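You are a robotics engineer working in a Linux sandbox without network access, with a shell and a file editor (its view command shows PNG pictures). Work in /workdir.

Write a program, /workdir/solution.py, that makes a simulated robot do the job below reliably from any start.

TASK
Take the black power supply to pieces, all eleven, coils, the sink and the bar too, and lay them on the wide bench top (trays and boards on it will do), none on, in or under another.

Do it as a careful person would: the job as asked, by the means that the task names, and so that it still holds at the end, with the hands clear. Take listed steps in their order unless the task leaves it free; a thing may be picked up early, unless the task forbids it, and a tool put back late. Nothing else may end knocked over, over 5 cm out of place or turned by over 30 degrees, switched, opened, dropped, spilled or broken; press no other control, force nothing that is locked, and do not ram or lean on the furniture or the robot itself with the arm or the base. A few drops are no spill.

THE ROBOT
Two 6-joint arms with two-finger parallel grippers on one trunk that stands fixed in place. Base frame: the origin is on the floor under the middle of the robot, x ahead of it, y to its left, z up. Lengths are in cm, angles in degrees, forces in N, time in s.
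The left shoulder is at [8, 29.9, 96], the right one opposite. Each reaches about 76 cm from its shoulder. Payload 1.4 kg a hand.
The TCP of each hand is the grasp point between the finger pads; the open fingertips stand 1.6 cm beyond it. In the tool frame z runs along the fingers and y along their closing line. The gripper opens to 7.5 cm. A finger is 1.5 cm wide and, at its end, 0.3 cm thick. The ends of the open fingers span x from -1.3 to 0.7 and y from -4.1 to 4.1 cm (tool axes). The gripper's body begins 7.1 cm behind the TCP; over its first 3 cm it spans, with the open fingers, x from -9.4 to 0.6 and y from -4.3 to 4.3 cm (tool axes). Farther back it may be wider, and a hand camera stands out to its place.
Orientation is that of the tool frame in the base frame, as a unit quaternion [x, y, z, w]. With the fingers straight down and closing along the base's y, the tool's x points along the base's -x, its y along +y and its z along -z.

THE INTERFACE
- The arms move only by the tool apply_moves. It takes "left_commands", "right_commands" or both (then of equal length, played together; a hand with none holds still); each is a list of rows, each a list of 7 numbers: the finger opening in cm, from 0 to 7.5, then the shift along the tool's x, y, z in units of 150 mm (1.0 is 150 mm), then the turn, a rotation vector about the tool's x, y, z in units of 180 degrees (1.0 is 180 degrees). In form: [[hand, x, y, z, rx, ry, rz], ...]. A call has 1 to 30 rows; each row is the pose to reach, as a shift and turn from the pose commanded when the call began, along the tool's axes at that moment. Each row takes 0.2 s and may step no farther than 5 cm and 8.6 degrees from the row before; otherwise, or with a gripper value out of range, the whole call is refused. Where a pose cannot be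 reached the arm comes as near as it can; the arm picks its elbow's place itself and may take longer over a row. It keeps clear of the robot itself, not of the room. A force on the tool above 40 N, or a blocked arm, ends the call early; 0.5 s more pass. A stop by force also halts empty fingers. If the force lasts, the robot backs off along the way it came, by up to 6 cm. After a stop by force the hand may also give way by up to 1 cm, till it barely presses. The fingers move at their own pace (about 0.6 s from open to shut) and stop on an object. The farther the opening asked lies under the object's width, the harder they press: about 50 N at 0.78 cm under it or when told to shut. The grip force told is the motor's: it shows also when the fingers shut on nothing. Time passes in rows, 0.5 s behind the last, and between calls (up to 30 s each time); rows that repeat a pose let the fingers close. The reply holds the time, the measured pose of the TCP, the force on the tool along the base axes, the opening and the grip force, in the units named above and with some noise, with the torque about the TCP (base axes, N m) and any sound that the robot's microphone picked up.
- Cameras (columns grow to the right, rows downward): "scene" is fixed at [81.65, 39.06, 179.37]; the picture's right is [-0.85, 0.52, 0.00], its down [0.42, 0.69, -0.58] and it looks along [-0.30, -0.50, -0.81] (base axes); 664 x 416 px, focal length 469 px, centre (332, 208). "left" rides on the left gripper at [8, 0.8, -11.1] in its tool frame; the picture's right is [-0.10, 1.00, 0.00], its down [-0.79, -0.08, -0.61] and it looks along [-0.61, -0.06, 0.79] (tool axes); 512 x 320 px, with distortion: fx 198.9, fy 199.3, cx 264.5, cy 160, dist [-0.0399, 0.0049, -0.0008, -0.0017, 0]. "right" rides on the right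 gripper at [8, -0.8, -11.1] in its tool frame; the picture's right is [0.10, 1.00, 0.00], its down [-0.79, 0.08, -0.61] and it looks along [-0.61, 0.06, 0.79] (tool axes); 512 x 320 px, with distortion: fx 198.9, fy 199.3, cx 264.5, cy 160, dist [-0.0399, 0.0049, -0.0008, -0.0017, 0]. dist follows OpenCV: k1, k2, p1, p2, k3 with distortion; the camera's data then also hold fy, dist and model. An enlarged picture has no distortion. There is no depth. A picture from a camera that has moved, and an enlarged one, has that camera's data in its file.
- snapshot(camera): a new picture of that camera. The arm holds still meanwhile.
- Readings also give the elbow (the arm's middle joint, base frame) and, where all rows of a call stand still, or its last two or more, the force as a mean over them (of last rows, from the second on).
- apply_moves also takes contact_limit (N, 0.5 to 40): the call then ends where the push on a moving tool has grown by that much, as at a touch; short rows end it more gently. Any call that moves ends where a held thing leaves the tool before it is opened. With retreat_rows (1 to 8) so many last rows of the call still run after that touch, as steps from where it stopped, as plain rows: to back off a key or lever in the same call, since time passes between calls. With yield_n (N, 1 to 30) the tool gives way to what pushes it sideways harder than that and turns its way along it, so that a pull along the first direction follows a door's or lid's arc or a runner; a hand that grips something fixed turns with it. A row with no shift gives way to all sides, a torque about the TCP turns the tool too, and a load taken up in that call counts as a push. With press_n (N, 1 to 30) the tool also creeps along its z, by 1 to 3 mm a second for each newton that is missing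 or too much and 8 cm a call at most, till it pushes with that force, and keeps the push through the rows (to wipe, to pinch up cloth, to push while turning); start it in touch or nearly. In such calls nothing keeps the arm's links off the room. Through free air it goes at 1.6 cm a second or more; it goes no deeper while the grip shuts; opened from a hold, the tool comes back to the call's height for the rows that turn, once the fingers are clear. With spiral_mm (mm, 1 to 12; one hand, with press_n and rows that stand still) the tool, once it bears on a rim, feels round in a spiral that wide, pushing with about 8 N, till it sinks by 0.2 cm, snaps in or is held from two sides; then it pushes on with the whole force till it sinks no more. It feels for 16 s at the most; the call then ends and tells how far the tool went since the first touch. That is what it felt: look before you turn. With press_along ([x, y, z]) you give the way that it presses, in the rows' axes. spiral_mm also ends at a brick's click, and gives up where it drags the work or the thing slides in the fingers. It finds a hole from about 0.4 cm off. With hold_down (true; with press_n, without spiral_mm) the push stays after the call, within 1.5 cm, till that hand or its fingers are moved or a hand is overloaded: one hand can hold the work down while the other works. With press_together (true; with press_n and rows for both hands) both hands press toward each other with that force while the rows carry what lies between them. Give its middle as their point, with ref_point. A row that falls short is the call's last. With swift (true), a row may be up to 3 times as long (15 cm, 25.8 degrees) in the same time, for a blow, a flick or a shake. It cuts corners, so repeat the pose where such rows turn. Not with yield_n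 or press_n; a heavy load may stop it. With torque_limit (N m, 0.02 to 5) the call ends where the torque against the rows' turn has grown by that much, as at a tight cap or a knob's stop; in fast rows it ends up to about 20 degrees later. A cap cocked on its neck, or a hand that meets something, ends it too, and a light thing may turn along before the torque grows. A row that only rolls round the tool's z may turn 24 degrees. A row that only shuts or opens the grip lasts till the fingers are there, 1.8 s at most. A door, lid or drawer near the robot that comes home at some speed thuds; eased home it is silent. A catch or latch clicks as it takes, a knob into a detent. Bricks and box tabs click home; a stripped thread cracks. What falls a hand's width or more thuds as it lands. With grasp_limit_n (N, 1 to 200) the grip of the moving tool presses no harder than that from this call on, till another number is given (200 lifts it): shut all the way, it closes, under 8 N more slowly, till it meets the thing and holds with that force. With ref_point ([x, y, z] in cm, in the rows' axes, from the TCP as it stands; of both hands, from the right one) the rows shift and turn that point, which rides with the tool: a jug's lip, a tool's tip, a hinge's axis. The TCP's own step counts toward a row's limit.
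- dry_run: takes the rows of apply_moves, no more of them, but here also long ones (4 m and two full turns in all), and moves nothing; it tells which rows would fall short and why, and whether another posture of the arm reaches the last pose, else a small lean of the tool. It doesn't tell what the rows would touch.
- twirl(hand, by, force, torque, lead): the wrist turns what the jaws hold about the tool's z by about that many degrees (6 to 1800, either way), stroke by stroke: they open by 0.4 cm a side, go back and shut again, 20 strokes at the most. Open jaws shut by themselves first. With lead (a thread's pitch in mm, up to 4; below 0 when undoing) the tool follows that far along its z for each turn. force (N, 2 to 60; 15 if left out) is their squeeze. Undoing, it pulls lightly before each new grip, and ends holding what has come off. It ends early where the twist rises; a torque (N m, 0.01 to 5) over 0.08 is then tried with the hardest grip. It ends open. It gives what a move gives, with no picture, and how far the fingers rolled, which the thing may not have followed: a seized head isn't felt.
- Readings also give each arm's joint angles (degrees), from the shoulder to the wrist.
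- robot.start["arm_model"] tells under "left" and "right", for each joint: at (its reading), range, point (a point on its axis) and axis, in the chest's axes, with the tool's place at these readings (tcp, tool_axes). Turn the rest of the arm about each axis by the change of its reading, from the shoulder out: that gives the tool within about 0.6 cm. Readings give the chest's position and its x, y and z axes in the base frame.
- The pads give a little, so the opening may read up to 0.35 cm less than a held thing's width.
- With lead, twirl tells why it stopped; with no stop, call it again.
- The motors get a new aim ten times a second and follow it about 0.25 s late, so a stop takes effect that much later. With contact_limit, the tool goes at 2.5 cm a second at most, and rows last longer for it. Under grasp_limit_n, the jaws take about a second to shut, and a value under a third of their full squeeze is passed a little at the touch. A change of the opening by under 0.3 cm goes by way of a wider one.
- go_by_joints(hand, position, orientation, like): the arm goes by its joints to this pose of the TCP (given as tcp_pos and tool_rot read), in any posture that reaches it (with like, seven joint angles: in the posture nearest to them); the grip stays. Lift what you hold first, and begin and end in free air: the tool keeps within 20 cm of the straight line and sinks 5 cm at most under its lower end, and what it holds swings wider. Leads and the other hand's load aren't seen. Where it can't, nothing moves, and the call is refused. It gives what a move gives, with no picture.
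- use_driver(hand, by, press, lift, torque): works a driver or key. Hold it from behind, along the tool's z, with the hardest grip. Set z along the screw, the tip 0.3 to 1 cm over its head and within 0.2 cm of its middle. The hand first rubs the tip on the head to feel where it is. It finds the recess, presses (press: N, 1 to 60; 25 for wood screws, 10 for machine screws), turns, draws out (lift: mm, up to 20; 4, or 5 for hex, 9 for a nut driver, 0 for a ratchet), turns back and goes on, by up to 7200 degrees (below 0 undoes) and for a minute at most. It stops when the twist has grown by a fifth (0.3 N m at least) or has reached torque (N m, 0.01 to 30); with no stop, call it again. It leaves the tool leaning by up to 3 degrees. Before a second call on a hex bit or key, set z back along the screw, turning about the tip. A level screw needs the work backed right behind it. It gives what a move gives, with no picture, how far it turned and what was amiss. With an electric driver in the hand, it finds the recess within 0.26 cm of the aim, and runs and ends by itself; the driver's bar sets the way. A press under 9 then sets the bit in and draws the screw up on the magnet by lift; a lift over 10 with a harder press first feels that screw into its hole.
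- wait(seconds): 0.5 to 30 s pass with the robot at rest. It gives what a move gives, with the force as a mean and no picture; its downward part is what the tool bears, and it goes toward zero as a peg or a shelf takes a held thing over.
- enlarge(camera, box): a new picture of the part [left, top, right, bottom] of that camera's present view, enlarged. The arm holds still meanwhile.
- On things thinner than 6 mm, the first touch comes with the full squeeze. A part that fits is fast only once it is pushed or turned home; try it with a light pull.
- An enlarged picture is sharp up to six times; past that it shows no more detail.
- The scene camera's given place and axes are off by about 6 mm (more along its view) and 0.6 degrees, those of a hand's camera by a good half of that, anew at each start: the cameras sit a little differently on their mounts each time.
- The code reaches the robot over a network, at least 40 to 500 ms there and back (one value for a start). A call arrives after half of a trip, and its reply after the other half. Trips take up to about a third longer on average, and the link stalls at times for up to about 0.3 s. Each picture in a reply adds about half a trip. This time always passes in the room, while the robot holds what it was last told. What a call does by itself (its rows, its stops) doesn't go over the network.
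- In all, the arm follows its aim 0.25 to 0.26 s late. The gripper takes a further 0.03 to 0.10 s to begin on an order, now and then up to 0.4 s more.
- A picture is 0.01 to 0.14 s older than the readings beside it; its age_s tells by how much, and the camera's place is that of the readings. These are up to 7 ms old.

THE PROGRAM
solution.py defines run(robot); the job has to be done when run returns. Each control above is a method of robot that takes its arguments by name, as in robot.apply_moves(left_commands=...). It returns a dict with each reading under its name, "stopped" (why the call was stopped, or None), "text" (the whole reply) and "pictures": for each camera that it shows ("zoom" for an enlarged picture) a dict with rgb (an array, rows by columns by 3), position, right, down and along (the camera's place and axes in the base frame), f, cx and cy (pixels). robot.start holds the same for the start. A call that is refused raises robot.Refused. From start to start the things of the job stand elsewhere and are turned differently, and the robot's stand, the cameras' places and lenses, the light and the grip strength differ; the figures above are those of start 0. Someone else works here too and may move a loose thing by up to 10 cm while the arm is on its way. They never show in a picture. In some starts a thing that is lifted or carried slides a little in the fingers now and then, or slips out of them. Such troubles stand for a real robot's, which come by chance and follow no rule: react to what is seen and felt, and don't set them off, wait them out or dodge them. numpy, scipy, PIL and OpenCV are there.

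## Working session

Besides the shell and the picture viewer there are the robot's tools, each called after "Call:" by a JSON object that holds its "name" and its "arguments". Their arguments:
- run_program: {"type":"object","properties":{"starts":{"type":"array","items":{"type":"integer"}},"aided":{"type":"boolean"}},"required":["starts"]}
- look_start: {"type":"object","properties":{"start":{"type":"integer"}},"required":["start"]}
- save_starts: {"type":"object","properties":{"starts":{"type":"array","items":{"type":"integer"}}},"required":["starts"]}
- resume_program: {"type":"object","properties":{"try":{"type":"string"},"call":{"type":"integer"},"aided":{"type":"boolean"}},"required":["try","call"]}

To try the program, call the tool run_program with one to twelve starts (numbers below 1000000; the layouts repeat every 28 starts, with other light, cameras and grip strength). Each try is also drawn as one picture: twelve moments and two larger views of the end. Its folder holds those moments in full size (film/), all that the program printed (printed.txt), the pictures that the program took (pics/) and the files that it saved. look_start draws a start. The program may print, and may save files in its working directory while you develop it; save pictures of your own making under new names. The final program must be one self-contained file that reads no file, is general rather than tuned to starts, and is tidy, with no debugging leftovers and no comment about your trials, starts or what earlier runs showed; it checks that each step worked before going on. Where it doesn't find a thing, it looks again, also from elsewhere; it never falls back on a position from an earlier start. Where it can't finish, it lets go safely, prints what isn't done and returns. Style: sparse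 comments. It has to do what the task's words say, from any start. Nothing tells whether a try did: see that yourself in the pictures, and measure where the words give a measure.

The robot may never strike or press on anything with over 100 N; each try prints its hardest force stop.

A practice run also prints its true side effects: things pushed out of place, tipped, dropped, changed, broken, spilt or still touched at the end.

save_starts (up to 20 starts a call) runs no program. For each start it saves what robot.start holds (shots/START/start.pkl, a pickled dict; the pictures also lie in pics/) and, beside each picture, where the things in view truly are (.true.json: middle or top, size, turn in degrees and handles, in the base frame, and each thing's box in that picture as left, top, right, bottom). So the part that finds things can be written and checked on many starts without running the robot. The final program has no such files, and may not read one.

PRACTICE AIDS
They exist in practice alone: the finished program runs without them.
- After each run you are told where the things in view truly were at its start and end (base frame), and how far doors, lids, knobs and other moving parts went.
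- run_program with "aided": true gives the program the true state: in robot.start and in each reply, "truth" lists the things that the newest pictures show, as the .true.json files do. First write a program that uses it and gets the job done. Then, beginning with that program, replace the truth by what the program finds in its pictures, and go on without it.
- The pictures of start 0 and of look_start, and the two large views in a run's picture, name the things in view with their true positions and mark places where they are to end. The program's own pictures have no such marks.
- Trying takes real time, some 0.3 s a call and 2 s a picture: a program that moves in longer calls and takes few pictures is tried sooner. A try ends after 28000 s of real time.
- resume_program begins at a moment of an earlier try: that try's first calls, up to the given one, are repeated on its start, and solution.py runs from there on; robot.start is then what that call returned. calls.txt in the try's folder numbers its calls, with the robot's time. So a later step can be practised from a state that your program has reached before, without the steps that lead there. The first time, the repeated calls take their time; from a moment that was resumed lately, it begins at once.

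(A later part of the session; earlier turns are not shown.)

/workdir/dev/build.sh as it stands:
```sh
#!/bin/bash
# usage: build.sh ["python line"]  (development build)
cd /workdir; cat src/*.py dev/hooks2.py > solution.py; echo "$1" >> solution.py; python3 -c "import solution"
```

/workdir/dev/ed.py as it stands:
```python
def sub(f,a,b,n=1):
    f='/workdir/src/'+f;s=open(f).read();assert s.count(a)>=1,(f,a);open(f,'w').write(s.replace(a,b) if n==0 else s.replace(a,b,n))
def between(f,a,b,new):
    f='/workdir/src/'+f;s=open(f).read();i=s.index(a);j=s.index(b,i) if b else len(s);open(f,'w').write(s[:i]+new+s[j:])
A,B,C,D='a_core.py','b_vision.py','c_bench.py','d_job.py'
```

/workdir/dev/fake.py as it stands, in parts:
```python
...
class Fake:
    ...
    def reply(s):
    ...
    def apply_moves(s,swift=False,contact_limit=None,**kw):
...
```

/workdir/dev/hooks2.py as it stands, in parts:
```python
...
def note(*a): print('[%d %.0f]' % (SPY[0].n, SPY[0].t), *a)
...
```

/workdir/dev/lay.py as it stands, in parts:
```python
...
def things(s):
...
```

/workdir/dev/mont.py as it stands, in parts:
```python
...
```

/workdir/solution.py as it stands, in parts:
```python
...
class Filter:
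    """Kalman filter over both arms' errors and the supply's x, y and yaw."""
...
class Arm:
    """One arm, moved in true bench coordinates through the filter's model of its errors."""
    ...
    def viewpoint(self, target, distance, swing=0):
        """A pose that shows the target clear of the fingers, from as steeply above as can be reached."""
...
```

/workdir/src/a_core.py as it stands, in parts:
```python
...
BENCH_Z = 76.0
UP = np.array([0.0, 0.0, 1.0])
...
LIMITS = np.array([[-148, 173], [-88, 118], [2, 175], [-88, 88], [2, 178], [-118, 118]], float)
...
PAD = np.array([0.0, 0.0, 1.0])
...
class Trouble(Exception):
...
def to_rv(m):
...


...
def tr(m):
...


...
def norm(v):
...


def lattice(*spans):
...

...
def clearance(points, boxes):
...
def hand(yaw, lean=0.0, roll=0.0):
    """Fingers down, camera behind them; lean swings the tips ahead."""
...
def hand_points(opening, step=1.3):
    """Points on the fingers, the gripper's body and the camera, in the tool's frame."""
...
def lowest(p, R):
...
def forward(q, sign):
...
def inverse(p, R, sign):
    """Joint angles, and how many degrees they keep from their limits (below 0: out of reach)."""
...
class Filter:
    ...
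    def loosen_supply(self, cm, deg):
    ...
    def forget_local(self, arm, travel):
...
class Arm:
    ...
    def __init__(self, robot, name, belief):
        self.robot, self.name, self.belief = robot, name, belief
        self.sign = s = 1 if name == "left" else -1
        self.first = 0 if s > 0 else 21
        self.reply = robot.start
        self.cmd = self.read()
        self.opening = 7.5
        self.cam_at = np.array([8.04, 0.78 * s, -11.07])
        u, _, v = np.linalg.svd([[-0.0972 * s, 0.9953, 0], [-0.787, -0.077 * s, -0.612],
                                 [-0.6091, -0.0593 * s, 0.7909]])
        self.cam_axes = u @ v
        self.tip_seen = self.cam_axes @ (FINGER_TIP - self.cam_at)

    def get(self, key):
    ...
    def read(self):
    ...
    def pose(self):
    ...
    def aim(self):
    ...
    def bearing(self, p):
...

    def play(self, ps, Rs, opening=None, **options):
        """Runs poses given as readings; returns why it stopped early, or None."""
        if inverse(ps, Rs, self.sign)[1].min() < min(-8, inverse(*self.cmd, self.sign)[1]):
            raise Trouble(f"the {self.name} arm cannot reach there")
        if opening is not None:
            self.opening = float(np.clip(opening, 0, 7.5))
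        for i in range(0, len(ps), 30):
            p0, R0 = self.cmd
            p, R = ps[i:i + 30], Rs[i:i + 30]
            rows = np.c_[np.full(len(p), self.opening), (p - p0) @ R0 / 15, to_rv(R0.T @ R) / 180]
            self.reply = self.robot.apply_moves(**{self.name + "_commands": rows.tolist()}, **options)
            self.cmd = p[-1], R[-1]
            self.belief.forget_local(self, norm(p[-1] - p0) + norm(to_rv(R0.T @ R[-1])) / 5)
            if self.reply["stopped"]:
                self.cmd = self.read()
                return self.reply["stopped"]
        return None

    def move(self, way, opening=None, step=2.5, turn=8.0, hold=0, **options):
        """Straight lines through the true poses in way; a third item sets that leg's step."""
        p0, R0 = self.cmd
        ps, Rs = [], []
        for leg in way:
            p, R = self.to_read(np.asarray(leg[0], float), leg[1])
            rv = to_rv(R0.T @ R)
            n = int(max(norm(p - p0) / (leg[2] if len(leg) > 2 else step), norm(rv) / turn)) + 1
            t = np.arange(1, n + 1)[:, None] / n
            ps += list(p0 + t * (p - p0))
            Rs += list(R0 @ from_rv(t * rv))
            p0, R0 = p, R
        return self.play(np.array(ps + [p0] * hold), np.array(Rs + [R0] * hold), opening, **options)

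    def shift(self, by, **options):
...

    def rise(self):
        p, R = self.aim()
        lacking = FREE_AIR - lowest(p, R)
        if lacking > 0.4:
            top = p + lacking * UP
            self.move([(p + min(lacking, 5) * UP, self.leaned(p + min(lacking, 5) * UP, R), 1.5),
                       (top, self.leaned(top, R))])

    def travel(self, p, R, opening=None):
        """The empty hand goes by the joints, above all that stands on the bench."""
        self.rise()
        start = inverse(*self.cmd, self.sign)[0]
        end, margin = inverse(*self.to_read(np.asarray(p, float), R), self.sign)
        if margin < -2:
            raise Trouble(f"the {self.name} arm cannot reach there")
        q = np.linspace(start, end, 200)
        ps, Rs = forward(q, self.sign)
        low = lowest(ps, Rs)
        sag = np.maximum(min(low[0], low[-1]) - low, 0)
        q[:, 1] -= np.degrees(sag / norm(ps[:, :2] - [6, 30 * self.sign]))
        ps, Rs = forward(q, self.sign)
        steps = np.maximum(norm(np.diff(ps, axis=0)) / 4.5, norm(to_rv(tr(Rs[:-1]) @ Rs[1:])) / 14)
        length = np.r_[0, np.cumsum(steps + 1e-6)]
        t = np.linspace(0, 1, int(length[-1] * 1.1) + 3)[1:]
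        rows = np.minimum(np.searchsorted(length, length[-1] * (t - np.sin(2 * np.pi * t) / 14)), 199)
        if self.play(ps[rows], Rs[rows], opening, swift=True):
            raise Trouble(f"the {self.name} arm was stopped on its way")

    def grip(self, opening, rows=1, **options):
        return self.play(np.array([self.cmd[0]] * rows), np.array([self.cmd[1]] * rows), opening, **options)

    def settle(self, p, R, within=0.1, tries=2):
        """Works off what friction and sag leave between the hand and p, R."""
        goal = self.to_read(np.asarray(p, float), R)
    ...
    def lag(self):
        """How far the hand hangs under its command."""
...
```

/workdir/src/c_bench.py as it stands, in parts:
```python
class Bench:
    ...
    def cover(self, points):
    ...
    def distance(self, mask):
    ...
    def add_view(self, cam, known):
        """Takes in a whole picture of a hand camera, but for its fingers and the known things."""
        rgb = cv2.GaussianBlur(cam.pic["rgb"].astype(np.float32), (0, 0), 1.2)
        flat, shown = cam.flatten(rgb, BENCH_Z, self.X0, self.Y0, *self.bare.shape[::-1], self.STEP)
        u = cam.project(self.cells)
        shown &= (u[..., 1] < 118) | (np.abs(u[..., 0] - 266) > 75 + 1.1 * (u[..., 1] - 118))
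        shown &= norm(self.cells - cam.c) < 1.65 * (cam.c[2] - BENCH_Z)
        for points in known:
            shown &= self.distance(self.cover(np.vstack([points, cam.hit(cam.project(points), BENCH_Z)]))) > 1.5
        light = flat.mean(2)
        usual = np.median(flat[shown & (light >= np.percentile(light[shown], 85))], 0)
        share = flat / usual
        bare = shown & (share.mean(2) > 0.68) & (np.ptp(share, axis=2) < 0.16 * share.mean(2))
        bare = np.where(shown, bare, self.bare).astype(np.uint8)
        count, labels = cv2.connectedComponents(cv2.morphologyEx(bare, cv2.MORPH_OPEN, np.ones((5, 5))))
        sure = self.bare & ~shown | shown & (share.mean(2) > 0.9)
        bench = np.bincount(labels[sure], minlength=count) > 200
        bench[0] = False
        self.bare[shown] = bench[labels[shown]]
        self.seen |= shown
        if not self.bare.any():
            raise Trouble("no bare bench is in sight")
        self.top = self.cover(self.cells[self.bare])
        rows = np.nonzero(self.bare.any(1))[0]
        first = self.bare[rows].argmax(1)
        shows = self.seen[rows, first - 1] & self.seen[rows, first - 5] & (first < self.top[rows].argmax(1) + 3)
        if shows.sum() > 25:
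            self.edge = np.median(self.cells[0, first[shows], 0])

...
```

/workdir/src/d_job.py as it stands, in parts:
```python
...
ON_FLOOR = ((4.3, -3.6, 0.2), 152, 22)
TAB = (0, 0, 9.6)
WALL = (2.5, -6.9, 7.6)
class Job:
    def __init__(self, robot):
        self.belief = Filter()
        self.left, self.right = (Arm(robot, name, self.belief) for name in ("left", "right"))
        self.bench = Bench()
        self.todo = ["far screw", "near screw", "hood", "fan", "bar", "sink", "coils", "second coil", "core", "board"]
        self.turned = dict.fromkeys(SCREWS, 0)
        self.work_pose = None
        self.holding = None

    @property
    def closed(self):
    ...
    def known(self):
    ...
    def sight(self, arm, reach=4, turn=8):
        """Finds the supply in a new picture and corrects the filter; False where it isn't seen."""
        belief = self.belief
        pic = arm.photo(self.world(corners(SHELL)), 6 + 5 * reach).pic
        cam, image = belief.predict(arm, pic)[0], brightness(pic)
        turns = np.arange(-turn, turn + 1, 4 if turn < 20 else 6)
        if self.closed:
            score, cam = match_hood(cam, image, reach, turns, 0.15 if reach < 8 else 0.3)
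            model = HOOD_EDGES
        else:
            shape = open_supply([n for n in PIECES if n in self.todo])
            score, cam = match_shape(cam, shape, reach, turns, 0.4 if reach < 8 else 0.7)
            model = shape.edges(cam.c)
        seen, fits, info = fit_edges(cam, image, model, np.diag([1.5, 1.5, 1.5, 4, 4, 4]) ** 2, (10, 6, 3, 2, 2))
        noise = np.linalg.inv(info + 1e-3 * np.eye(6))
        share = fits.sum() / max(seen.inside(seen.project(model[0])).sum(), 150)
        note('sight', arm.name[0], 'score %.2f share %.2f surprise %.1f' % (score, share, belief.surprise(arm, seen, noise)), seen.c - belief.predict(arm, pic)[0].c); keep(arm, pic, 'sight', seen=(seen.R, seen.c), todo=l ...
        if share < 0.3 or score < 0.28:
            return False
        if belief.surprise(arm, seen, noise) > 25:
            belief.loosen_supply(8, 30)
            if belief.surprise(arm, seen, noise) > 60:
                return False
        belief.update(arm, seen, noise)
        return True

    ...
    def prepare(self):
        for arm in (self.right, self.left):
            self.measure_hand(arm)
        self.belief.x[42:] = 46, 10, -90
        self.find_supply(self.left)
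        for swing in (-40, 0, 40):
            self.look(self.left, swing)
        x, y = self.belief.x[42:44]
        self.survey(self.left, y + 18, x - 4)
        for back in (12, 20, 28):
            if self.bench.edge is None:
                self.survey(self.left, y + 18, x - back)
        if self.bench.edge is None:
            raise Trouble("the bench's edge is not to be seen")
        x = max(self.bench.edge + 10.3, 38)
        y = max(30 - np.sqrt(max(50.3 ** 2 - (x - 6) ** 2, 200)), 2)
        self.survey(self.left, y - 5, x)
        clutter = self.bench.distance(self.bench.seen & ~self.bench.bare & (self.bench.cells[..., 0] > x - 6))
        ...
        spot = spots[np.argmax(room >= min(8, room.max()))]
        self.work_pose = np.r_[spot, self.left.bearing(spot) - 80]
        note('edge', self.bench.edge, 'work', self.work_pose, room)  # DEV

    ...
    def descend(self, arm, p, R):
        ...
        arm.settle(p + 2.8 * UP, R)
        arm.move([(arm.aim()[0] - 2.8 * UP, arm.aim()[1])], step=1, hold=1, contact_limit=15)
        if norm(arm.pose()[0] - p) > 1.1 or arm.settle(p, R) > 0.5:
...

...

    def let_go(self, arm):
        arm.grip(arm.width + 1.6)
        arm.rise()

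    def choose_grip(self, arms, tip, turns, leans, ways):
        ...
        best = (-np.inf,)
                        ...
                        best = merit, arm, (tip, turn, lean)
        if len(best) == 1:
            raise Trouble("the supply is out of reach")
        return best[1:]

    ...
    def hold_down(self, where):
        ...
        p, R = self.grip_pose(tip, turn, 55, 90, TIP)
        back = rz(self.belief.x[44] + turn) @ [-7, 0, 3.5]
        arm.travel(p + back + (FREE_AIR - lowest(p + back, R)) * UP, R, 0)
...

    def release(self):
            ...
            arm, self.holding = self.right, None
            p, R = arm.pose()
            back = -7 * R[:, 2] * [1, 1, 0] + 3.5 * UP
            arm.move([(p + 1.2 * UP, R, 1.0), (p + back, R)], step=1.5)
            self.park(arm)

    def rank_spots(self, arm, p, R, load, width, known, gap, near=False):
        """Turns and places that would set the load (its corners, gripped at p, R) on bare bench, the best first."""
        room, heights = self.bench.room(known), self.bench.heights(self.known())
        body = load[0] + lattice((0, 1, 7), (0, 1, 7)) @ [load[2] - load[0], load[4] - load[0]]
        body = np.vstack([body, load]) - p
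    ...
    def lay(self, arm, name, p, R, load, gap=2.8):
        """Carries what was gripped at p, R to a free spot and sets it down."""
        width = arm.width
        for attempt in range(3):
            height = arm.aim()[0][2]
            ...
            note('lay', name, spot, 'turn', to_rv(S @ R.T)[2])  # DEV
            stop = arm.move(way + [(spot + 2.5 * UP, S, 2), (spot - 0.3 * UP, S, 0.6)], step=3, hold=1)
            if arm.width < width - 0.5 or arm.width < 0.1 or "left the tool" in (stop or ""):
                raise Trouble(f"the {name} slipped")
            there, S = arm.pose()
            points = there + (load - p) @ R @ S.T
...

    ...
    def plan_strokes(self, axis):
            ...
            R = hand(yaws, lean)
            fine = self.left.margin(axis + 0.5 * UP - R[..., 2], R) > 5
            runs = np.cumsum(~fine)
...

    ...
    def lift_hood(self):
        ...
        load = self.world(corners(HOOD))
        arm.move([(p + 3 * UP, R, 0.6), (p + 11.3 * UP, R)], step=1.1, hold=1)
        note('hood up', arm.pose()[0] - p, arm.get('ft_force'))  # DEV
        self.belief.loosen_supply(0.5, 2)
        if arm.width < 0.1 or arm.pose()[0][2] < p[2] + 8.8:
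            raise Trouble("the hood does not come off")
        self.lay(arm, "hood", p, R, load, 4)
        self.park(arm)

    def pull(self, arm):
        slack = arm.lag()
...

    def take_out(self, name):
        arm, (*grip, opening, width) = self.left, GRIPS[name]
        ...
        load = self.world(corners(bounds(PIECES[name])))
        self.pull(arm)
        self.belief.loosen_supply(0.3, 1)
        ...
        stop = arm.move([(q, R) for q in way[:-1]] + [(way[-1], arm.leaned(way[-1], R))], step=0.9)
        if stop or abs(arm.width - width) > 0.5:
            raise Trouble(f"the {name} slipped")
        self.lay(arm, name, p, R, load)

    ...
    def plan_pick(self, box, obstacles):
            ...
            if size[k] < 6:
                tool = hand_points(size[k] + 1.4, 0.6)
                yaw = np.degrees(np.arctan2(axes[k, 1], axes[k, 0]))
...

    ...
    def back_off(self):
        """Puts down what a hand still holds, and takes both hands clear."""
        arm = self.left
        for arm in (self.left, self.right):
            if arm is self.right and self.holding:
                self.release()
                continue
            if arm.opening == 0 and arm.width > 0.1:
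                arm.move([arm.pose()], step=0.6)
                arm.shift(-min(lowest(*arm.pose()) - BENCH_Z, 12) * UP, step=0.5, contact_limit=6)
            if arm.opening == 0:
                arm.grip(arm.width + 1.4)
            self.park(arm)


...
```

View /workdir/runs/018_start24/film.png

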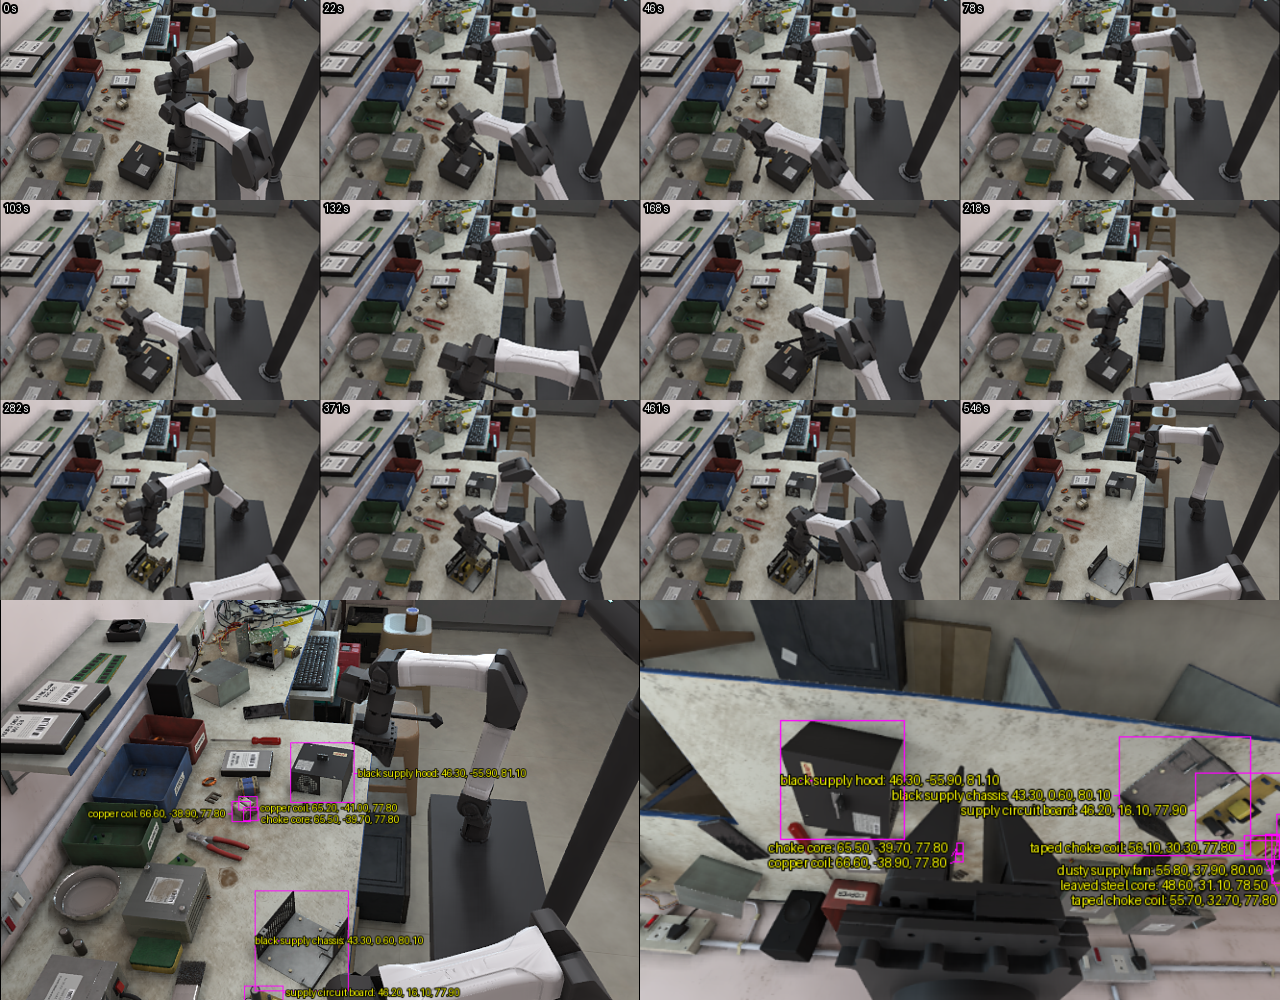

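```bash
cd /workdir && cat dev/fake.py dev/fake_extra.py dev/lay.py dev/show.py dev/maps.py
```

```text
import sys,time;sys.path.insert(0,'/workdir');sys.path.insert(0,'/workdir/dev')
import solution as S,numpy as np,cv2,pickle,io,contextlib
from solution import *
from lay import things
from mont import mont
from scipy.spatial.distance import cdist
CL=[(7.5,12.5,24,46,0,1.7),(13,28,4,20,0,8.5),(6.5,22,-13,-5,0,1.5),(8,13,-35,-20,0,4),(7,20,-60,-38,0,2.6),(8,30,50,67,0,2),(22,40,-60,20,0,10),(6,10,-2,2,0,.01)]
def bd(points,boxes):
    b=np.reshape(boxes,(-1,3,2));d=np.abs(points[...,None,:]-b.mean(2))-np.ptp(b,axis=2)/2
    return (norm(np.maximum(d,0))+np.minimum(d.max(-1),0)).min()
class Fake:
    class Refused(Exception): pass
    def __init__(s,n):
        T=things(n);st=pickle.load(open(f'/workdir/shots/{n}/start.pkl','rb'))
        s.b=np.array({3:[50,-12],10:[50,-7]}.get(n) or T['wide bench top'][0]['top'][:2]);h=T['black supply hood'][0];s.sup=np.r_[h['centre'][:2],h['yaw']]
        s.P={a:[np.array(st[a+'_tcp_pos']),Rotation.from_quat(st[a+'_tool_rot']).as_matrix(),7.5] for a in('left','right')}
        s.t=0;s.obj={'left':0,'right':0};s.start=s.reply();s.worst={};s.job=None
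    def reply(s):
        r=dict(time=s.t,text='',stopped=None)
        for a,(p,R,w) in s.P.items(): r.update({a+'_tcp_pos':p,a+'_tool_rot':Rotation.from_matrix(R).as_quat(),a+'_grip_width':w,a+'_ft_force':[0,0,0]})
        return r
    def low(s,k,v):
        if v<s.worst.get(k,(9e9,))[0]: s.worst[k]=(round(float(v),1),s.job.todo[0] if s.job.todo else 'end',S.SPY[0].n)
    def apply_moves(s,swift=False,contact_limit=None,**kw):
        (k,rows),=kw.items();a=k[:-9];p0,R0,_=s.P[a];p,R=p0,R0;m=3 if swift else 1;sg=1 if a=='left' else -1;J=s.job
        assert len(rows)<=30
        o='left' if a=='right' else 'right';op=s.P[o][0]+hand_points(s.P[o][2])@s.P[o][1].T
        for r in rows:
            q=p0+R0@r[1:4]*15;Q=R0@from_rv(np.array(r[4:])*180)
            assert norm(q-p)<=5*m and norm(to_rv(R.T@Q))<=8.6*m,(norm(q-p),norm(to_rv(R.T@Q)))
            s.t+=max(.2,norm(q-p)/2.5 if contact_limit else 0);p,R=q,Q
            s.low('margin',inverse(p,R,sg)[1]);pts=p+hand_points(max(r[0],s.obj[a]))@R.T
            s.low('hands',cdist(pts,op).min())
            loc=(pts-np.r_[s.sup[:2],76])@rz(s.sup[2])
            if r[0]>0: s.low('supply',bd(loc,[SHELL] if J.closed and not s.obj[a] else CHASSIS[1:]) if not(J.todo and J.todo[0]=='hood' and len(J.bench.laid)>2) else 9)
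            s.low('clutter',bd(pts-np.r_[s.b,76],CL))
            for n,c in J.bench.laid.items():
                if J.todo and n!=J.todo[0] and not(J.todo[0]=='second coil' and 'coil' in n):
                    ax=np.array([c[2]-c[0],c[4]-c[0],c[1]-c[0]]);L=norm(ax);s.low('laid',bd((pts-c[0])@(ax/L[:,None]).T,[(0,L[0],0,L[1],0,L[2])]))
        if rows[0][0]>0: s.obj[a]=0
        s.P[a]=[p,R,max(rows[0][0],s.obj[a])];s.t+=.8
        return s.reply()
    def enlarge(s,camera,box):
        A=getattr(s.job,camera);p,R,_=s.P[camera];ax=A.cam_axes@R.T;s.t+=.4
        pic=dict(position=p+R@A.cam_at,right=ax[0],down=ax[1],along=ax[2],f=199,cx=264.5,cy=160,rgb=np.full((320,512,3),120,np.uint8));c=Camera(pic)
        yy,xx=np.mgrid[:320,:512];h=c.hit(np.dstack([xx,yy]),76)-np.r_[s.b,76]
        pic['rgb'][(abs(h[...,0]-10)<32.5)&(abs(h[...,1])<70)&(c.ray(np.dstack([xx,yy]))[...,2]<0)]=220
        for pts in [corners(b)+np.r_[s.b,76] for b in CL]+[corners(SHELL)@rz(s.sup[2]).T+np.r_[s.sup[:2],76]]+list(s.job.bench.laid.values()):
            if ((pts-c.c)@c.R[2]).min()>2: cv2.fillConvexPoly(pic['rgb'],cv2.convexHull(c.project(pts).astype(np.int32)),(50,50,50))
        return dict(pictures=dict(zoom=pic))
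F=[None]
def sight(J,arm,reach=4,turn=8): J.belief.x[42:]=F[0].sup;F[0].t+=.7;return True
Job.sight=sight;S.measure_tips=lambda a,p:a.tip_seen;S.snap=lambda *a:0;S.keep=lambda *a,**k:0
_c=Job.close_on
def close_on(J,arm,width,slack=.45): F[0].obj[arm.name]=width;_c(J,arm,width,slack)
Job.close_on=close_on
_l=Job.let_go
def let_go(J,arm): F[0].sup=J.belief.x[42:].copy();_l(J,arm)
Job.let_go=let_go
_i=Job.__init__
def init(J,r): _i(J,r);F[0].job=J
Job.__init__=init
S.braced=lambda p,R,s,f:(p,R)
if hasattr(Job,'locate'): exec(open('/workdir/dev/fake_extra.py').read())
ims=[];import os;os.chdir('/tmp')
for n in map(int,sys.argv[1:]):
    F[0]=f=Fake(n);t0=time.time();o=io.StringIO()
    with contextlib.redirect_stdout(o): S.run(f)
    open(f'/tmp/fake{n}.txt','w').write(o.getvalue())
    J=f.job;print(n,f.b,'t %d cpu %d'%(f.t,time.time()-t0),J.todo,f.worst,[l[:150] for l in o.getvalue().split('\n') if 'TROUBLE' in l or 'Error' in l][:2])
    B=J.bench;im=np.dstack([B.bare*150+B.seen*60]*3).astype(np.uint8);im=cv2.resize(im,None,fx=2,fy=2,interpolation=0)
    for c in J.known(): cv2.fillConvexPoly(im,cv2.convexHull(((c[:,:2]-[B.X0,B.Y0])*4).astype(np.int32)),(0,0,255))
    ims.append(np.ascontiguousarray(im.transpose(1,0,2)[::-1,::-1][40:300]))
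mont(ims,2,'/workdir/viz/a.png',sys.argv[1:],1)

Job.locate=lambda J,arm,box,*a,**k:(.6,box)
import json,numpy as np
def things(s):
    out={}
    for c in('scene','left','right'):
        for t in json.load(open(f'/workdir/shots/{s}/pics/000_{c}.true.json'))['things']:
            l=out.setdefault(t['name'],[])
            if not any(u.get('centre',u.get('top'))==t.get('centre',t.get('top')) for u in l): l.append(t)
    return out
if __name__=='__main__':
  import pickle
  for s in range(40):
    T=things(s);b=T.get('wide bench top',[{'top':[0,0,0],'yaw':0}])[0];h=T.get('black supply hood',[{'centre':[0,0,0],'yaw':0}])[0]
    st=pickle.load(open(f'/workdir/shots/{s}/start.pkl','rb'))
    print(s,b['top'],b['yaw'],h['centre'][:2],h['yaw'],'rel %.1f %.1f'%(h['centre'][0]-b['top'][0],h['centre'][1]-b['top'][1]),'cam',np.round(st['pictures']['scene']['position']),st['left_tcp_pos'],st['right_tcp_pos'],st['chest position'])
import sys;sys.path.insert(0,'/workdir/dev')
from mont import *
import pickle
# show.py run cols scale tags|slice
d=pickle.load(open(f'/workdir/runs/{sys.argv[1]}/log.pkl','rb'))
d=list(enumerate(d));cols=int(sys.argv[2]);sc=float(sys.argv[3])
for a in sys.argv[4:]:
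    if ':' in a: d=eval(f'd[{a}]')
    elif a[0].isdigit(): d=[e for e in d if e[0] in eval(f'[{a}]')]
    else: d=[e for e in d if e[1]['tag'].startswith(tuple(a.split(',')))]
mont([e['pic']['rgb'][...,::-1].copy() for i,e in d],cols,'/workdir/viz/a.png',[f"{i} {e['tag']}" for i,e in d],sc)
import sys;sys.path.insert(0,'/workdir/dev')
from mont import *;import pickle
ims=[];lab=[]
for a in sys.argv[1:]:
    r,idx=a.split(':');d=[e for e in pickle.load(open(f'/workdir/runs/{r}/log.pkl','rb')) if e['tag']=='survey']
    for i in map(int,idx.split(',')):
        e=d[i];im=np.dstack([e['bare']*200]*3).astype(np.uint8);im=cv2.resize(im,None,fx=1.6,fy=1.6,interpolation=0)
        for c in e['known']: cv2.polylines(im,[cv2.convexHull(((c[:,:2]-[10,-80])*3.2).astype(np.int32))],1,(0,0,255))
        ims+=[e['pic']['rgb'][::-1,::-1,::-1].copy(),np.ascontiguousarray(im.transpose(1,0,2)[::-1,::-1])];lab+=[f"{r} {i} #{e['n']}",'']
mont(ims,4,'/workdir/viz/a.png',lab,.8)
```

```bash
cd /workdir && python3 dev/maps.py 018_start8:0,1,2 018_start9:0,1,2 && cat dev/mont.py && cat runs/018_start24/calls.txt | sed -n '1,3p;214,218p' | cut -c1-300
```

```text
import sys,cv2,numpy as np
def mont(ims,cols,out,labels=None,scale=1):
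    ims=[cv2.imread(i) if isinstance(i,str) else i for i in ims]
    if scale!=1: ims=[cv2.resize(i,None,fx=scale,fy=scale,interpolation=cv2.INTER_CUBIC if scale>1 else cv2.INTER_AREA) for i in ims]
    h=max(i.shape[0] for i in ims);w=max(i.shape[1] for i in ims)
    rows=(len(ims)+cols-1)//cols
    M=np.zeros((rows*h,cols*w,3),np.uint8)
    for k,i in enumerate(ims):
        y,x=k//cols*h,k%cols*w
        M[y:y+i.shape[0],x:x+i.shape[1]]=i
        if labels: cv2.putText(M,str(labels[k]),(x+4,y+16),0,0.55,(0,255,255),2)
    cv2.imwrite(out,M)
if __name__=='__main__':
    out=sys.argv[1];cols=int(sys.argv[2]);sc=float(sys.argv[3]);fs=sys.argv[4:]
    mont(fs,cols,out,[f.split('/')[-1] for f in fs],sc)
1 2.2 s apply_moves
2 2.3 s enlarge
3 5.2 s apply_moves
214 309.5 s apply_moves
215 310.5 s apply_moves
216 313.2 s apply_moves
217 315.6 s apply_moves
218 323.2 s apply_moves
```

View /workdir/viz/a.png

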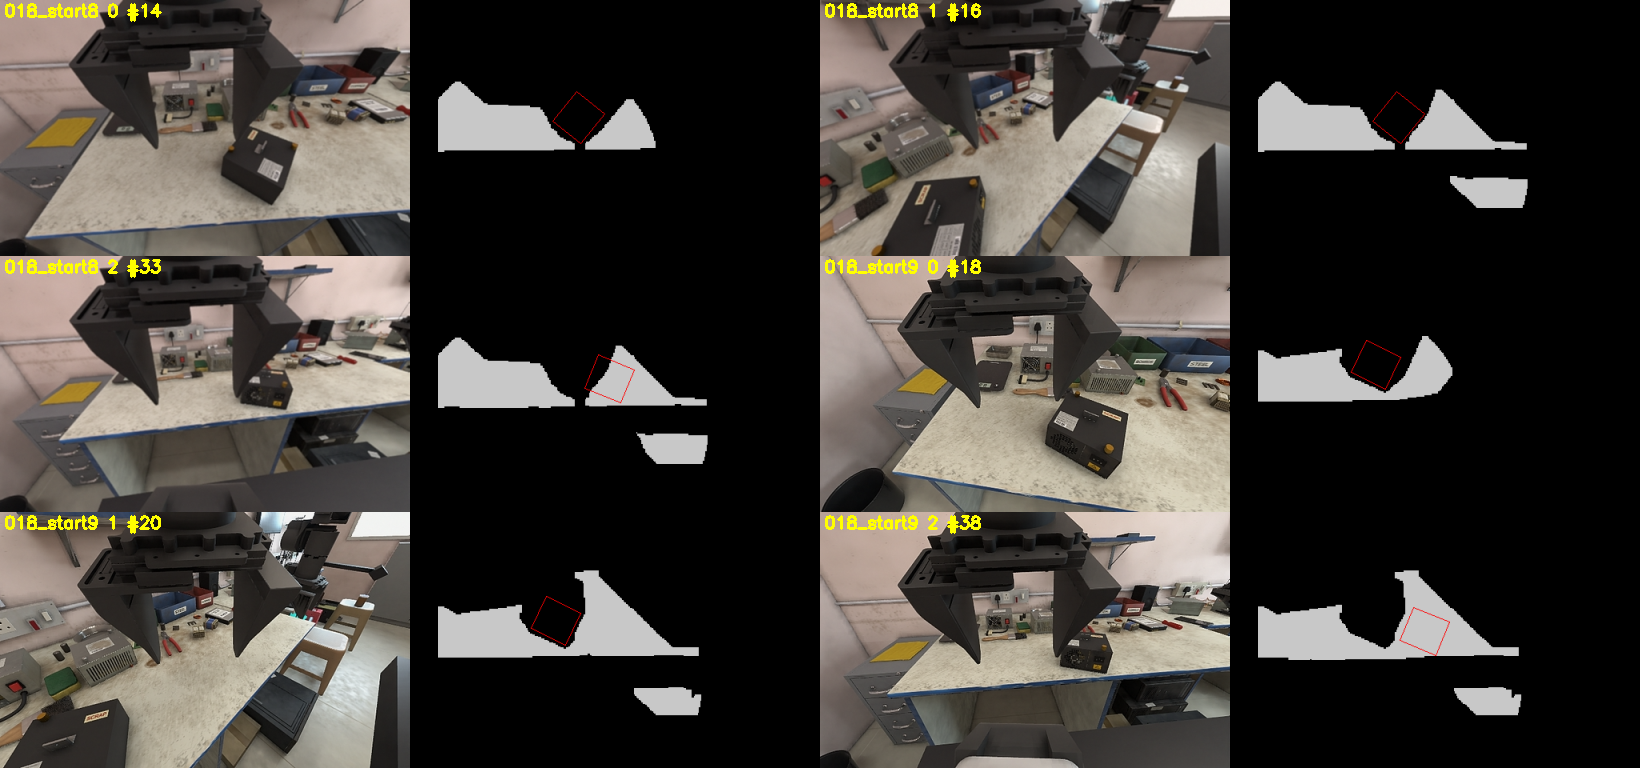

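```bash
cd /workdir && cp -r src dev/src_018 && cat > /tmp/e1.py <<'EOF'
import sys;sys.path.insert(0,'/workdir/dev')
from ed import *
# core: limits, stops, resync
sub(A,"""        self.opening = 7.5
        self.cam_at""","""        self.opening = 7.5
        self.adrift = False
        self.cam_at""")
between(A,"    def play(","    def move(",'''    def play(self, ps, Rs, opening=None, **options):
        """Runs poses given as readings; returns why it stopped early, or None."""
        q, margin = inverse(ps, Rs, self.sign)
        if margin.min() < min(-14, inverse(*self.cmd, self.sign)[1] - 1):
            raise Trouble(f"the {self.name} arm cannot reach there")
        (p0, R0), (p1, R1) = forward(q, self.sign), forward(np.clip(q, *(LIMITS + [0.7, -0.7]).T), self.sign)
        ps, Rs = ps + p1 - p0, R1 @ tr(R0) @ Rs
        if opening is not None:
            self.opening = float(np.clip(opening, 0, 7.5))
        for i in range(0, len(ps), 30):
            p0, R0 = self.cmd
            p, R = ps[i:i + 30], Rs[i:i + 30]
            rows = np.c_[np.full(len(p), self.opening), (p - p0) @ R0 / 15, to_rv(R0.T @ R) / 180]
            self.reply = self.robot.apply_moves(**{self.name + "_commands": rows.tolist()}, **options)
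            self.cmd = p[-1], R[-1]
            self.belief.forget_local(self, norm(p[-1] - p0) + norm(to_rv(R0.T @ R[-1])) / 5)
            stop = self.reply["stopped"]
            if "row's line" in self.reply["text"]:
                line = np.linspace(np.vstack([p0, p[:-1]]), p, 10).reshape(-1, 3)
                k = np.argmin(norm(line - self.read()[0]))
                self.cmd, self.adrift = (line[k], R[k % len(p)]), True
            elif stop or "out of reach" in self.reply["text"] and norm(self.read()[0] - p[-1]) > 3:
                self.cmd, self.adrift = self.read(), True
                stop = stop or "out of reach"
            elif "out of reach" in self.reply["text"]:
                self.adrift = True
            if stop:
                return stop
        return None

''')
sub(A,'''    def rise(self):''','''    def approach(self, p, R, **options):
        """Moves so that the hand itself, with its present sag, ends at p, R."""
        (at, S), (aim, T) = self.pose(), self.aim()
        return self.move([(p + aim - at, T @ S.T @ R)], **options)

    def rise(self):''')
sub(A,'''            raise Trouble(f"the {self.name} arm was stopped on its way")
''','''            raise Trouble(f"the {self.name} arm was stopped on its way")
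        if self.adrift:
            self.reply = self.robot.go_by_joints(hand=self.name, position=self.cmd[0].tolist(),
                                                 orientation=Rotation.from_matrix(self.cmd[1]).as_quat().tolist(),
                                                 like=self.get("joint angles").tolist())
            self.adrift = False
''')
# bench
between(C,"        bare = np.where(shown, bare, self.bare)","        bench[0] = False",'''        bare = (np.where(shown, bare, self.bare) & (self.cells[..., 0] > (self.edge or 0) - 1)).astype(np.uint8)
        count, labels = cv2.connectedComponents(cv2.morphologyEx(bare, cv2.MORPH_OPEN, np.ones((5, 5))))
        beside = (self.distance(self.cover(known[0])) < 10) & (self.cells[..., 0] > known[0][:, 0].mean() - 3)
        bench = np.bincount(labels[self.bare | beside], minlength=count) > 60
''')
sub(C,"if shows.sum() > 25:","if self.edge is None and shows.sum() > 25:")
sub(C,'but for its fingers and the known things.','but for its fingers and the known things, the supply first.')
# job
sub(D,"TAB = (0, 0, 9.6)","TAB = (0, 0, 10.0)")
sub(D,"if share < 0.3 or score < 0.28:","if share < 0.3 or score < 0.28 and share < 0.6:")
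sub(D,"x = max(self.bench.edge + 10.3, 38)","x = max(self.bench.edge + 10.3, 40)")
sub(D,"self.left.bearing(spot) - 80]","max(self.left.bearing(spot) - 80, -107)]")
sub(D,"@ [-7, 0, 3.5]","@ [-5, 0, 3]")
sub(D,"back = -7 * R[:, 2] * [1, 1, 0] + 3.5 * UP","back = -6 * R[:, 2] * [1, 1, 0] + 3 * UP")
sub(D,"R[..., 2], R) > 5","R[..., 2], R) > 7")
sub(D,"arm.move([(arm.aim()[0] - 2.8 * UP, arm.aim()[1])], step=1, hold=1, contact_limit=15)","arm.approach(p, R, step=1, hold=1, contact_limit=15)")
between(D,"        arm.move([(p + 3 * UP, R, 0.6), (p + 11.3 * UP, R)]","        self.lay(arm, \"hood\"",'''        p, R = arm.pose()
        self.belief.loosen_supply(0.5, 2)
        for height in (2, 4.5, 7.5, 10, 10.4):
            stop = arm.approach(p + height * UP, R, step=0.7, hold=1)
            note('hood up', arm.pose()[0] - p, to_rv(arm.pose()[1] @ R.T), arm.get('ft_force'), arm.width)  # DEV
            self.check_hold(arm, "hood", width, stop)
        if arm.pose()[0][2] < p[2] + 9:
            raise Trouble("the hood does not come off")
''')
sub(D,'''    def let_go(self, arm):''','''    def check_hold(self, arm, name, width, stop):
        if arm.width < max(width - 0.5, 0.1) or "left the tool" in (stop or ""):
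            raise Trouble(f"the {name} slipped")

    def let_go(self, arm):''')
between(D,"            stop = arm.move(way + [(spot + 2.5","            there, S = arm.pose()",'''            sag = min(max(arm.lag(), 0), 2) * UP
            self.check_hold(arm, name, width, arm.move(way + [(spot + 2.5 * UP + sag, S, 2)], step=3))
            self.check_hold(arm, name, width, arm.approach(spot - 0.3 * UP, S, step=0.6, hold=1))
''')
between(D,"    def pull(","    def take_out(",'''    def pull(self, arm, name):
        slack, start, width = arm.lag(), arm.pose()[0][2], arm.width
        for rise in (2.8, 1.2, 1.2, 1.2, 1.2):
            stop = arm.shift(rise * UP, step=0.3, hold=1)
            note('pull', arm.lag() - slack, arm.pose()[0][2] - start, arm.get('ft_force'), arm.width)  # DEV
            if "pop" in self.left.reply["text"]:
                self.loose.add(name)
            self.check_hold(arm, name, width, stop)
            if stop:
                break
            if arm.pose()[0][2] > start + 1.2 and (name in self.loose or arm.lag() - slack < 1.2):
                return
        raise Trouble(f"the {name} does not come loose")

''')
sub(D,"self.pull(arm)","self.pull(arm, name)")
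sub(D,"        self.holding = None\n","        self.holding = None\n        self.loose = set()\n")
sub(D,'''        if stop or abs(arm.width - width) > 0.5:
            raise Trouble(f"the {name} slipped")
''','''        self.check_hold(arm, name, width, stop)
''')
between(D,"                tool = hand_points(size[k] + 1.4, 0.6)","        if len(best) == 1:\n            raise Trouble(\"the piece cannot",'''                tool = np.vstack([hand_points(size[k] + gap, 0.6) for gap in (-0.3, 1.4)])
                yaw = np.degrees(np.arctan2(axes[k, 1], axes[k, 0]))
                for turn, lean, aside in lattice((-90, 90, 2), (0, 40, 5), (-0.35, 0.35, 3)):
                    R = hand(yaw + turn, lean)
                    p = point + aside * axes[1 - k] - R @ PAD
                    room = clearance(p + tool @ R.T + np.arange(0, 8, 0.5)[:, None, None] * UP, obstacles).min()
                    margin = min(self.left.margin(p + up * UP, R) for up in (0, 3))
                    merit = 10 * min(room, 0.6) + 0.2 * min(margin, 12) - abs(lean - 15) / 30 - abs(aside)
                    if margin > 0 and room > 0.05 and merit > best[0]:
                        best = merit, p, R, size[k]
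''')
between(D,"        arm = self.left\n        for arm in (self.left, self.right):\n            if arm is self.right and","            if arm.opening == 0:\n",'''        for arm in (self.left, self.right):
            if arm is self.right and self.holding:
                self.release()
                continue
            if arm.opening == 0 and arm.width > 0.1:
                arm.move([arm.pose()], step=0.6)
                if arm.loaded:
                    arm.shift(-min(lowest(*arm.pose()) - BENCH_Z, 14) * UP, step=0.5, contact_limit=6)
            arm.loaded = False
''')
sub(A,"        self.adrift = False\n        self.cam_at","        self.adrift = self.loaded = False\n        self.cam_at")
sub(D,"        width = arm.width\n        for attempt","        width, arm.loaded = arm.width, True\n        for attempt")
sub(D,"        arm.grip(arm.width + 1.6)\n","        arm.grip(arm.width + 1.6)\n        arm.loaded = False\n")
sub(D,"        self.belief.loosen_supply(0.5, 2)\n        for height","        self.belief.loosen_supply(0.5, 2)\n        arm.loaded = True\n        for height")
EOF
python3 /tmp/e1.py && dev/build.sh "HALT=('slipped',)" && python3 - <<'EOF'
import pickle
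st=pickle.load(open('/workdir/shots/0/start.pkl','rb'));print(list(st.keys()))
EOF
nproc; for g in "1 4" "7 26" "16 19" "22 18" "8 9"; do (timeout 500 python3 dev/fake.py $g > /tmp/f_${g// /_}.txt 2>&1 &) ; done; sleep 100; cat /tmp/f_*.txt
```

```text
['stopped', 'text', 'time', 'left_tcp_pos', 'left_tool_rot', 'left_ft_force', 'left_wrist_torque', 'left_grip_width', 'left_grip_force', 'left_joint angles', 'left_elbow', 'right_tcp_pos', 'right_tool_rot', 'right_ft_force', 'right_wrist_torque', 'right_grip_width', 'right_grip_force', 'right_joint angles', 'right_elbow', 'chest position', 'chest axes', 'pictures', 'arm_model']
2
7 [45.  3.] t 470 cpu 76 [] {'margin': (2.6, 'far screw', 25), 'hands': (2.5, 'coils', 160), 'supply': (0.3, 'near screw', 59), 'clutter': (5.4, 'fan', 115), 'laid': (2.1, 'bar', 139)} []
26 [45. -7.] t 174 cpu 12 ['far screw', 'near screw', 'hood', 'fan', 'bar', 'sink', 'coils', 'second coil', 'core', 'board'] {'margin': (7.7, 'far screw', 1), 'hands': (17.1, 'far screw', 1), 'supply': (9.7, 'far screw', 6), 'clutter': (18.1, 'far screw', 1)} []
```

```bash
cd /workdir && sleep 75; cat /tmp/f_*.txt; grep -v "^\[" /tmp/fake26.txt | head; head -5 /tmp/fake26.txt; python3 -c "
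import sys;sys.path.insert(0,'dev');from lay import things;T=things(26);print(T['black supply hood'],T['wide bench top'])"
```

```text
16 [ 50. -12.] t 472 cpu 81 [] {'margin': (4.2, 'far screw', 25), 'hands': (2.5, 'coils', 164), 'supply': (0.2, 'far screw', 27), 'clutter': (3.2, 'core', 193), 'laid': (0.3, 'bar', 144)} []
19 [50. -2.] t 475 cpu 73 [] {'margin': (2.5, 'far screw', 3), 'hands': (2.5, 'coils', 162), 'supply': (0.3, 'near screw', 61), 'clutter': (8.7, 'fan', 129), 'laid': (1.9, 'bar', 141)} []
1 [45. -7.] t 467 cpu 86 [] {'margin': (2.6, 'far screw', 25), 'hands': (2.5, 'coils', 160), 'supply': (0.3, 'near screw', 59), 'clutter': (3.7, 'core', 189), 'laid': (1.2, 'bar', 140)} []
4 [ 45. -12.] t 467 cpu 65 [] {'margin': (2.6, 'far screw', 25), 'hands': (2.5, 'coils', 160), 'supply': (0.3, 'near screw', 59), 'clutter': (4.8, 'fan', 115), 'laid': (0.9, 'second coil', 176)} []
7 [45.  3.] t 470 cpu 76 [] {'margin': (2.6, 'far screw', 25), 'hands': (2.5, 'coils', 160), 'supply': (0.3, 'near screw', 59), 'clutter': (5.4, 'fan', 115), 'laid': (2.1, 'bar', 139)} []
26 [45. -7.] t 174 cpu 12 ['far screw', 'near screw', 'hood', 'fan', 'bar', 'sink', 'coils', 'second coil', 'core', 'board'] {'margin': (7.7, 'far screw', 1), 'hands': (17.1, 'far screw', 1), 'supply': (9.7, 'far screw', 6), 'clutter': (18.1, 'far screw', 1)} []
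8 [60. -2.] t 482 cpu 86 [] {'margin': (2.8, 'core', 199), 'hands': (2.5, 'coils', 172), 'supply': (0.2, 'far screw', 31), 'clutter': (8.0, 'sink', 165), 'laid': (0.5, 'bar', 151)} []
9 [60. -2.] t 482 cpu 66 [] {'margin': (2.8, 'core', 199), 'hands': (2.5, 'coils', 172), 'supply': (0.2, 'far screw', 31), 'clutter': (8.0, 'sink', 165), 'laid': (0.5, 'bar', 151)} []
far screw: the left arm cannot reach there
far screw: the left arm cannot reach there
far screw: the left arm cannot reach there
far screw: the left arm cannot reach there
far screw: the left arm cannot reach there
far screw: the left arm cannot reach there
far screw: the left arm cannot reach there
far screw: the left arm cannot reach there
Not done: far screw, near screw, hood, fan, bar, sink, coils, second coil, core, board
                                                                                                                                                                                                                                                                                                                                                                                                                                                                                                                                                                                                                                                                                                                                                                                                                                                                                                                                                                                                                                                                                                                                                                                                                                                                                                                                                                                                                                                                                                                                                                                                                                                                 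                                                                                                                                                                                                                                                                                                                                                                                                                                                                                                                   
far screw: the left arm cannot reach there
far screw: the left arm cannot reach there
far screw: the left arm cannot reach there
far screw: the left arm cannot reach there
far screw: the left arm cannot reach there
[{'name': 'black supply hood', 'centre': [37.7, 15.7, 81.4], 'size': [15.0, 14.0, 10.3], 'yaw': -88.0, 'tilt': 0, 'foot_top_z': [76.3, 86.6], 'box': [83, 261, 194, 373]}] [{'name': 'wide bench top', 'top': [45.0, -7.0, 76.0], 'size': [124.0, 38.0], 'yaw': -90.0}]
```

```bash
cd /workdir && cat /tmp/f_22_18.txt; cat > /tmp/t.py <<'EOF'
import sys;sys.path.insert(0,'/workdir')
import solution as S,pickle
from solution import *
class R: start=pickle.load(open('/workdir/shots/0/start.pkl','rb'))
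a=Arm(R,'left',Filter())
for t,d,sw in [((37.7,15.7,81),27,s) for s in(-40,0,40)]+[((33.7,33.7,76),43,0),((25.7,33.7,76),43,0),((17.7,33.7,76),43,0),((40,-3,76),43,0),((37.5,30,76),43,0),((32,25,81),27,0)]:
    p,Q=a.viewpoint(np.array(t),d,sw);print(t,sw,p,inverse(p,Q,1))
EOF
python3 /tmp/t.py
```

```text
22 [ 65. -12.] t 892 cpu 126 ['board'] {'margin': (1.1, 'far screw', 18), 'hands': (2.5, 'coils', 164), 'supply': (0.2, 'board', 409), 'clutter': (8.8, 'bar', 144), 'laid': (0.7, 'second coil', 179)} ["[217 439] TROUBLE there is no room on the bench ['step:1256', 'take_out:1183', 'lay:1047', 'choose_spot:1040'] w 3.3 0.0", "[244 501] TROUBLE there is no room on the bench ['step:1256', 'take_out:1183', 'lay:1047', 'choose_spot:1040'] w 3.3 0.0"]
18 [65.  3.] t 395 cpu 73 ['second coil', 'core', 'board'] {'margin': (4.0, 'near screw', 97), 'hands': (2.5, 'coils', 176), 'supply': (0.2, 'far screw', 31), 'clutter': (10.4, 'coils', 182), 'laid': (1.1, 'bar', 156)} ["[183 365] TROUBLE the piece cannot be got at ['step:1258', 'part_coils:1232', 'plan_pick:1214'] w 6.300000000000001 0.0", "[187 376] TROUBLE the piece cannot be got at ['step:1258', 'part_coils:1232', 'plan_pick:1214'] w 6.300000000000001 0.0"]
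(37.7, 15.7, 81) -40 [37.59 14.12 95.83] (array([ 31.33,  28.92,  73.71,  79.88,  91.63, -32.92]), np.float64(8.117217675855755))
(37.7, 15.7, 81) 0 [37.92 14.74 95.88] (array([25.4 , 28.43, 73.75, 77.83, 90.  ,  1.12]), np.float64(10.174919992898182))
(37.7, 15.7, 81) 40 [38.49 15.11 95.88] (array([20.45, 26.97, 75.91, 77.12, 90.  , 36.17]), np.float64(10.884570180536585))
(33.7, 33.7, 76) 0 [ 20.94  31.21 103.6 ] (array([ -4.42, -31.29, 113.51,  79.8 ,  90.98,   3.03]), np.float64(8.19855175694849))
(25.7, 33.7, 76) 0 [ 14.53  30.81 104.25] (array([ -5.38, -40.78, 114.55,  91.29,  91.36,   5.08]), np.float64(-3.2896676352089003))
(17.7, 33.7, 76) 0 [ 14.3   31.81 106.26] (array([-14.08, -26.88, 105.42, 101.46,  90.  ,   3.47]), np.float64(-13.458766269711688))
(40, -3, 76) 0 [ 31.19   4.46 104.25] (array([45.39, 17.15, 69.62, 78.23, 90.32,  1.21]), np.float64(9.767711234054275))
(37.5, 30, 76) 0 [ 25.98  29.22 104.25] (array([  2.24, -17.78, 104.35,  78.45,  90.58,   2.16]), np.float64(9.55011612987191))
(32, 25, 81) 0 [33.96 23.83 95.74] (array([12.17, 18.48, 89.51, 78.01, 89.87,  1.28]), np.float64(9.990400923778267))
```

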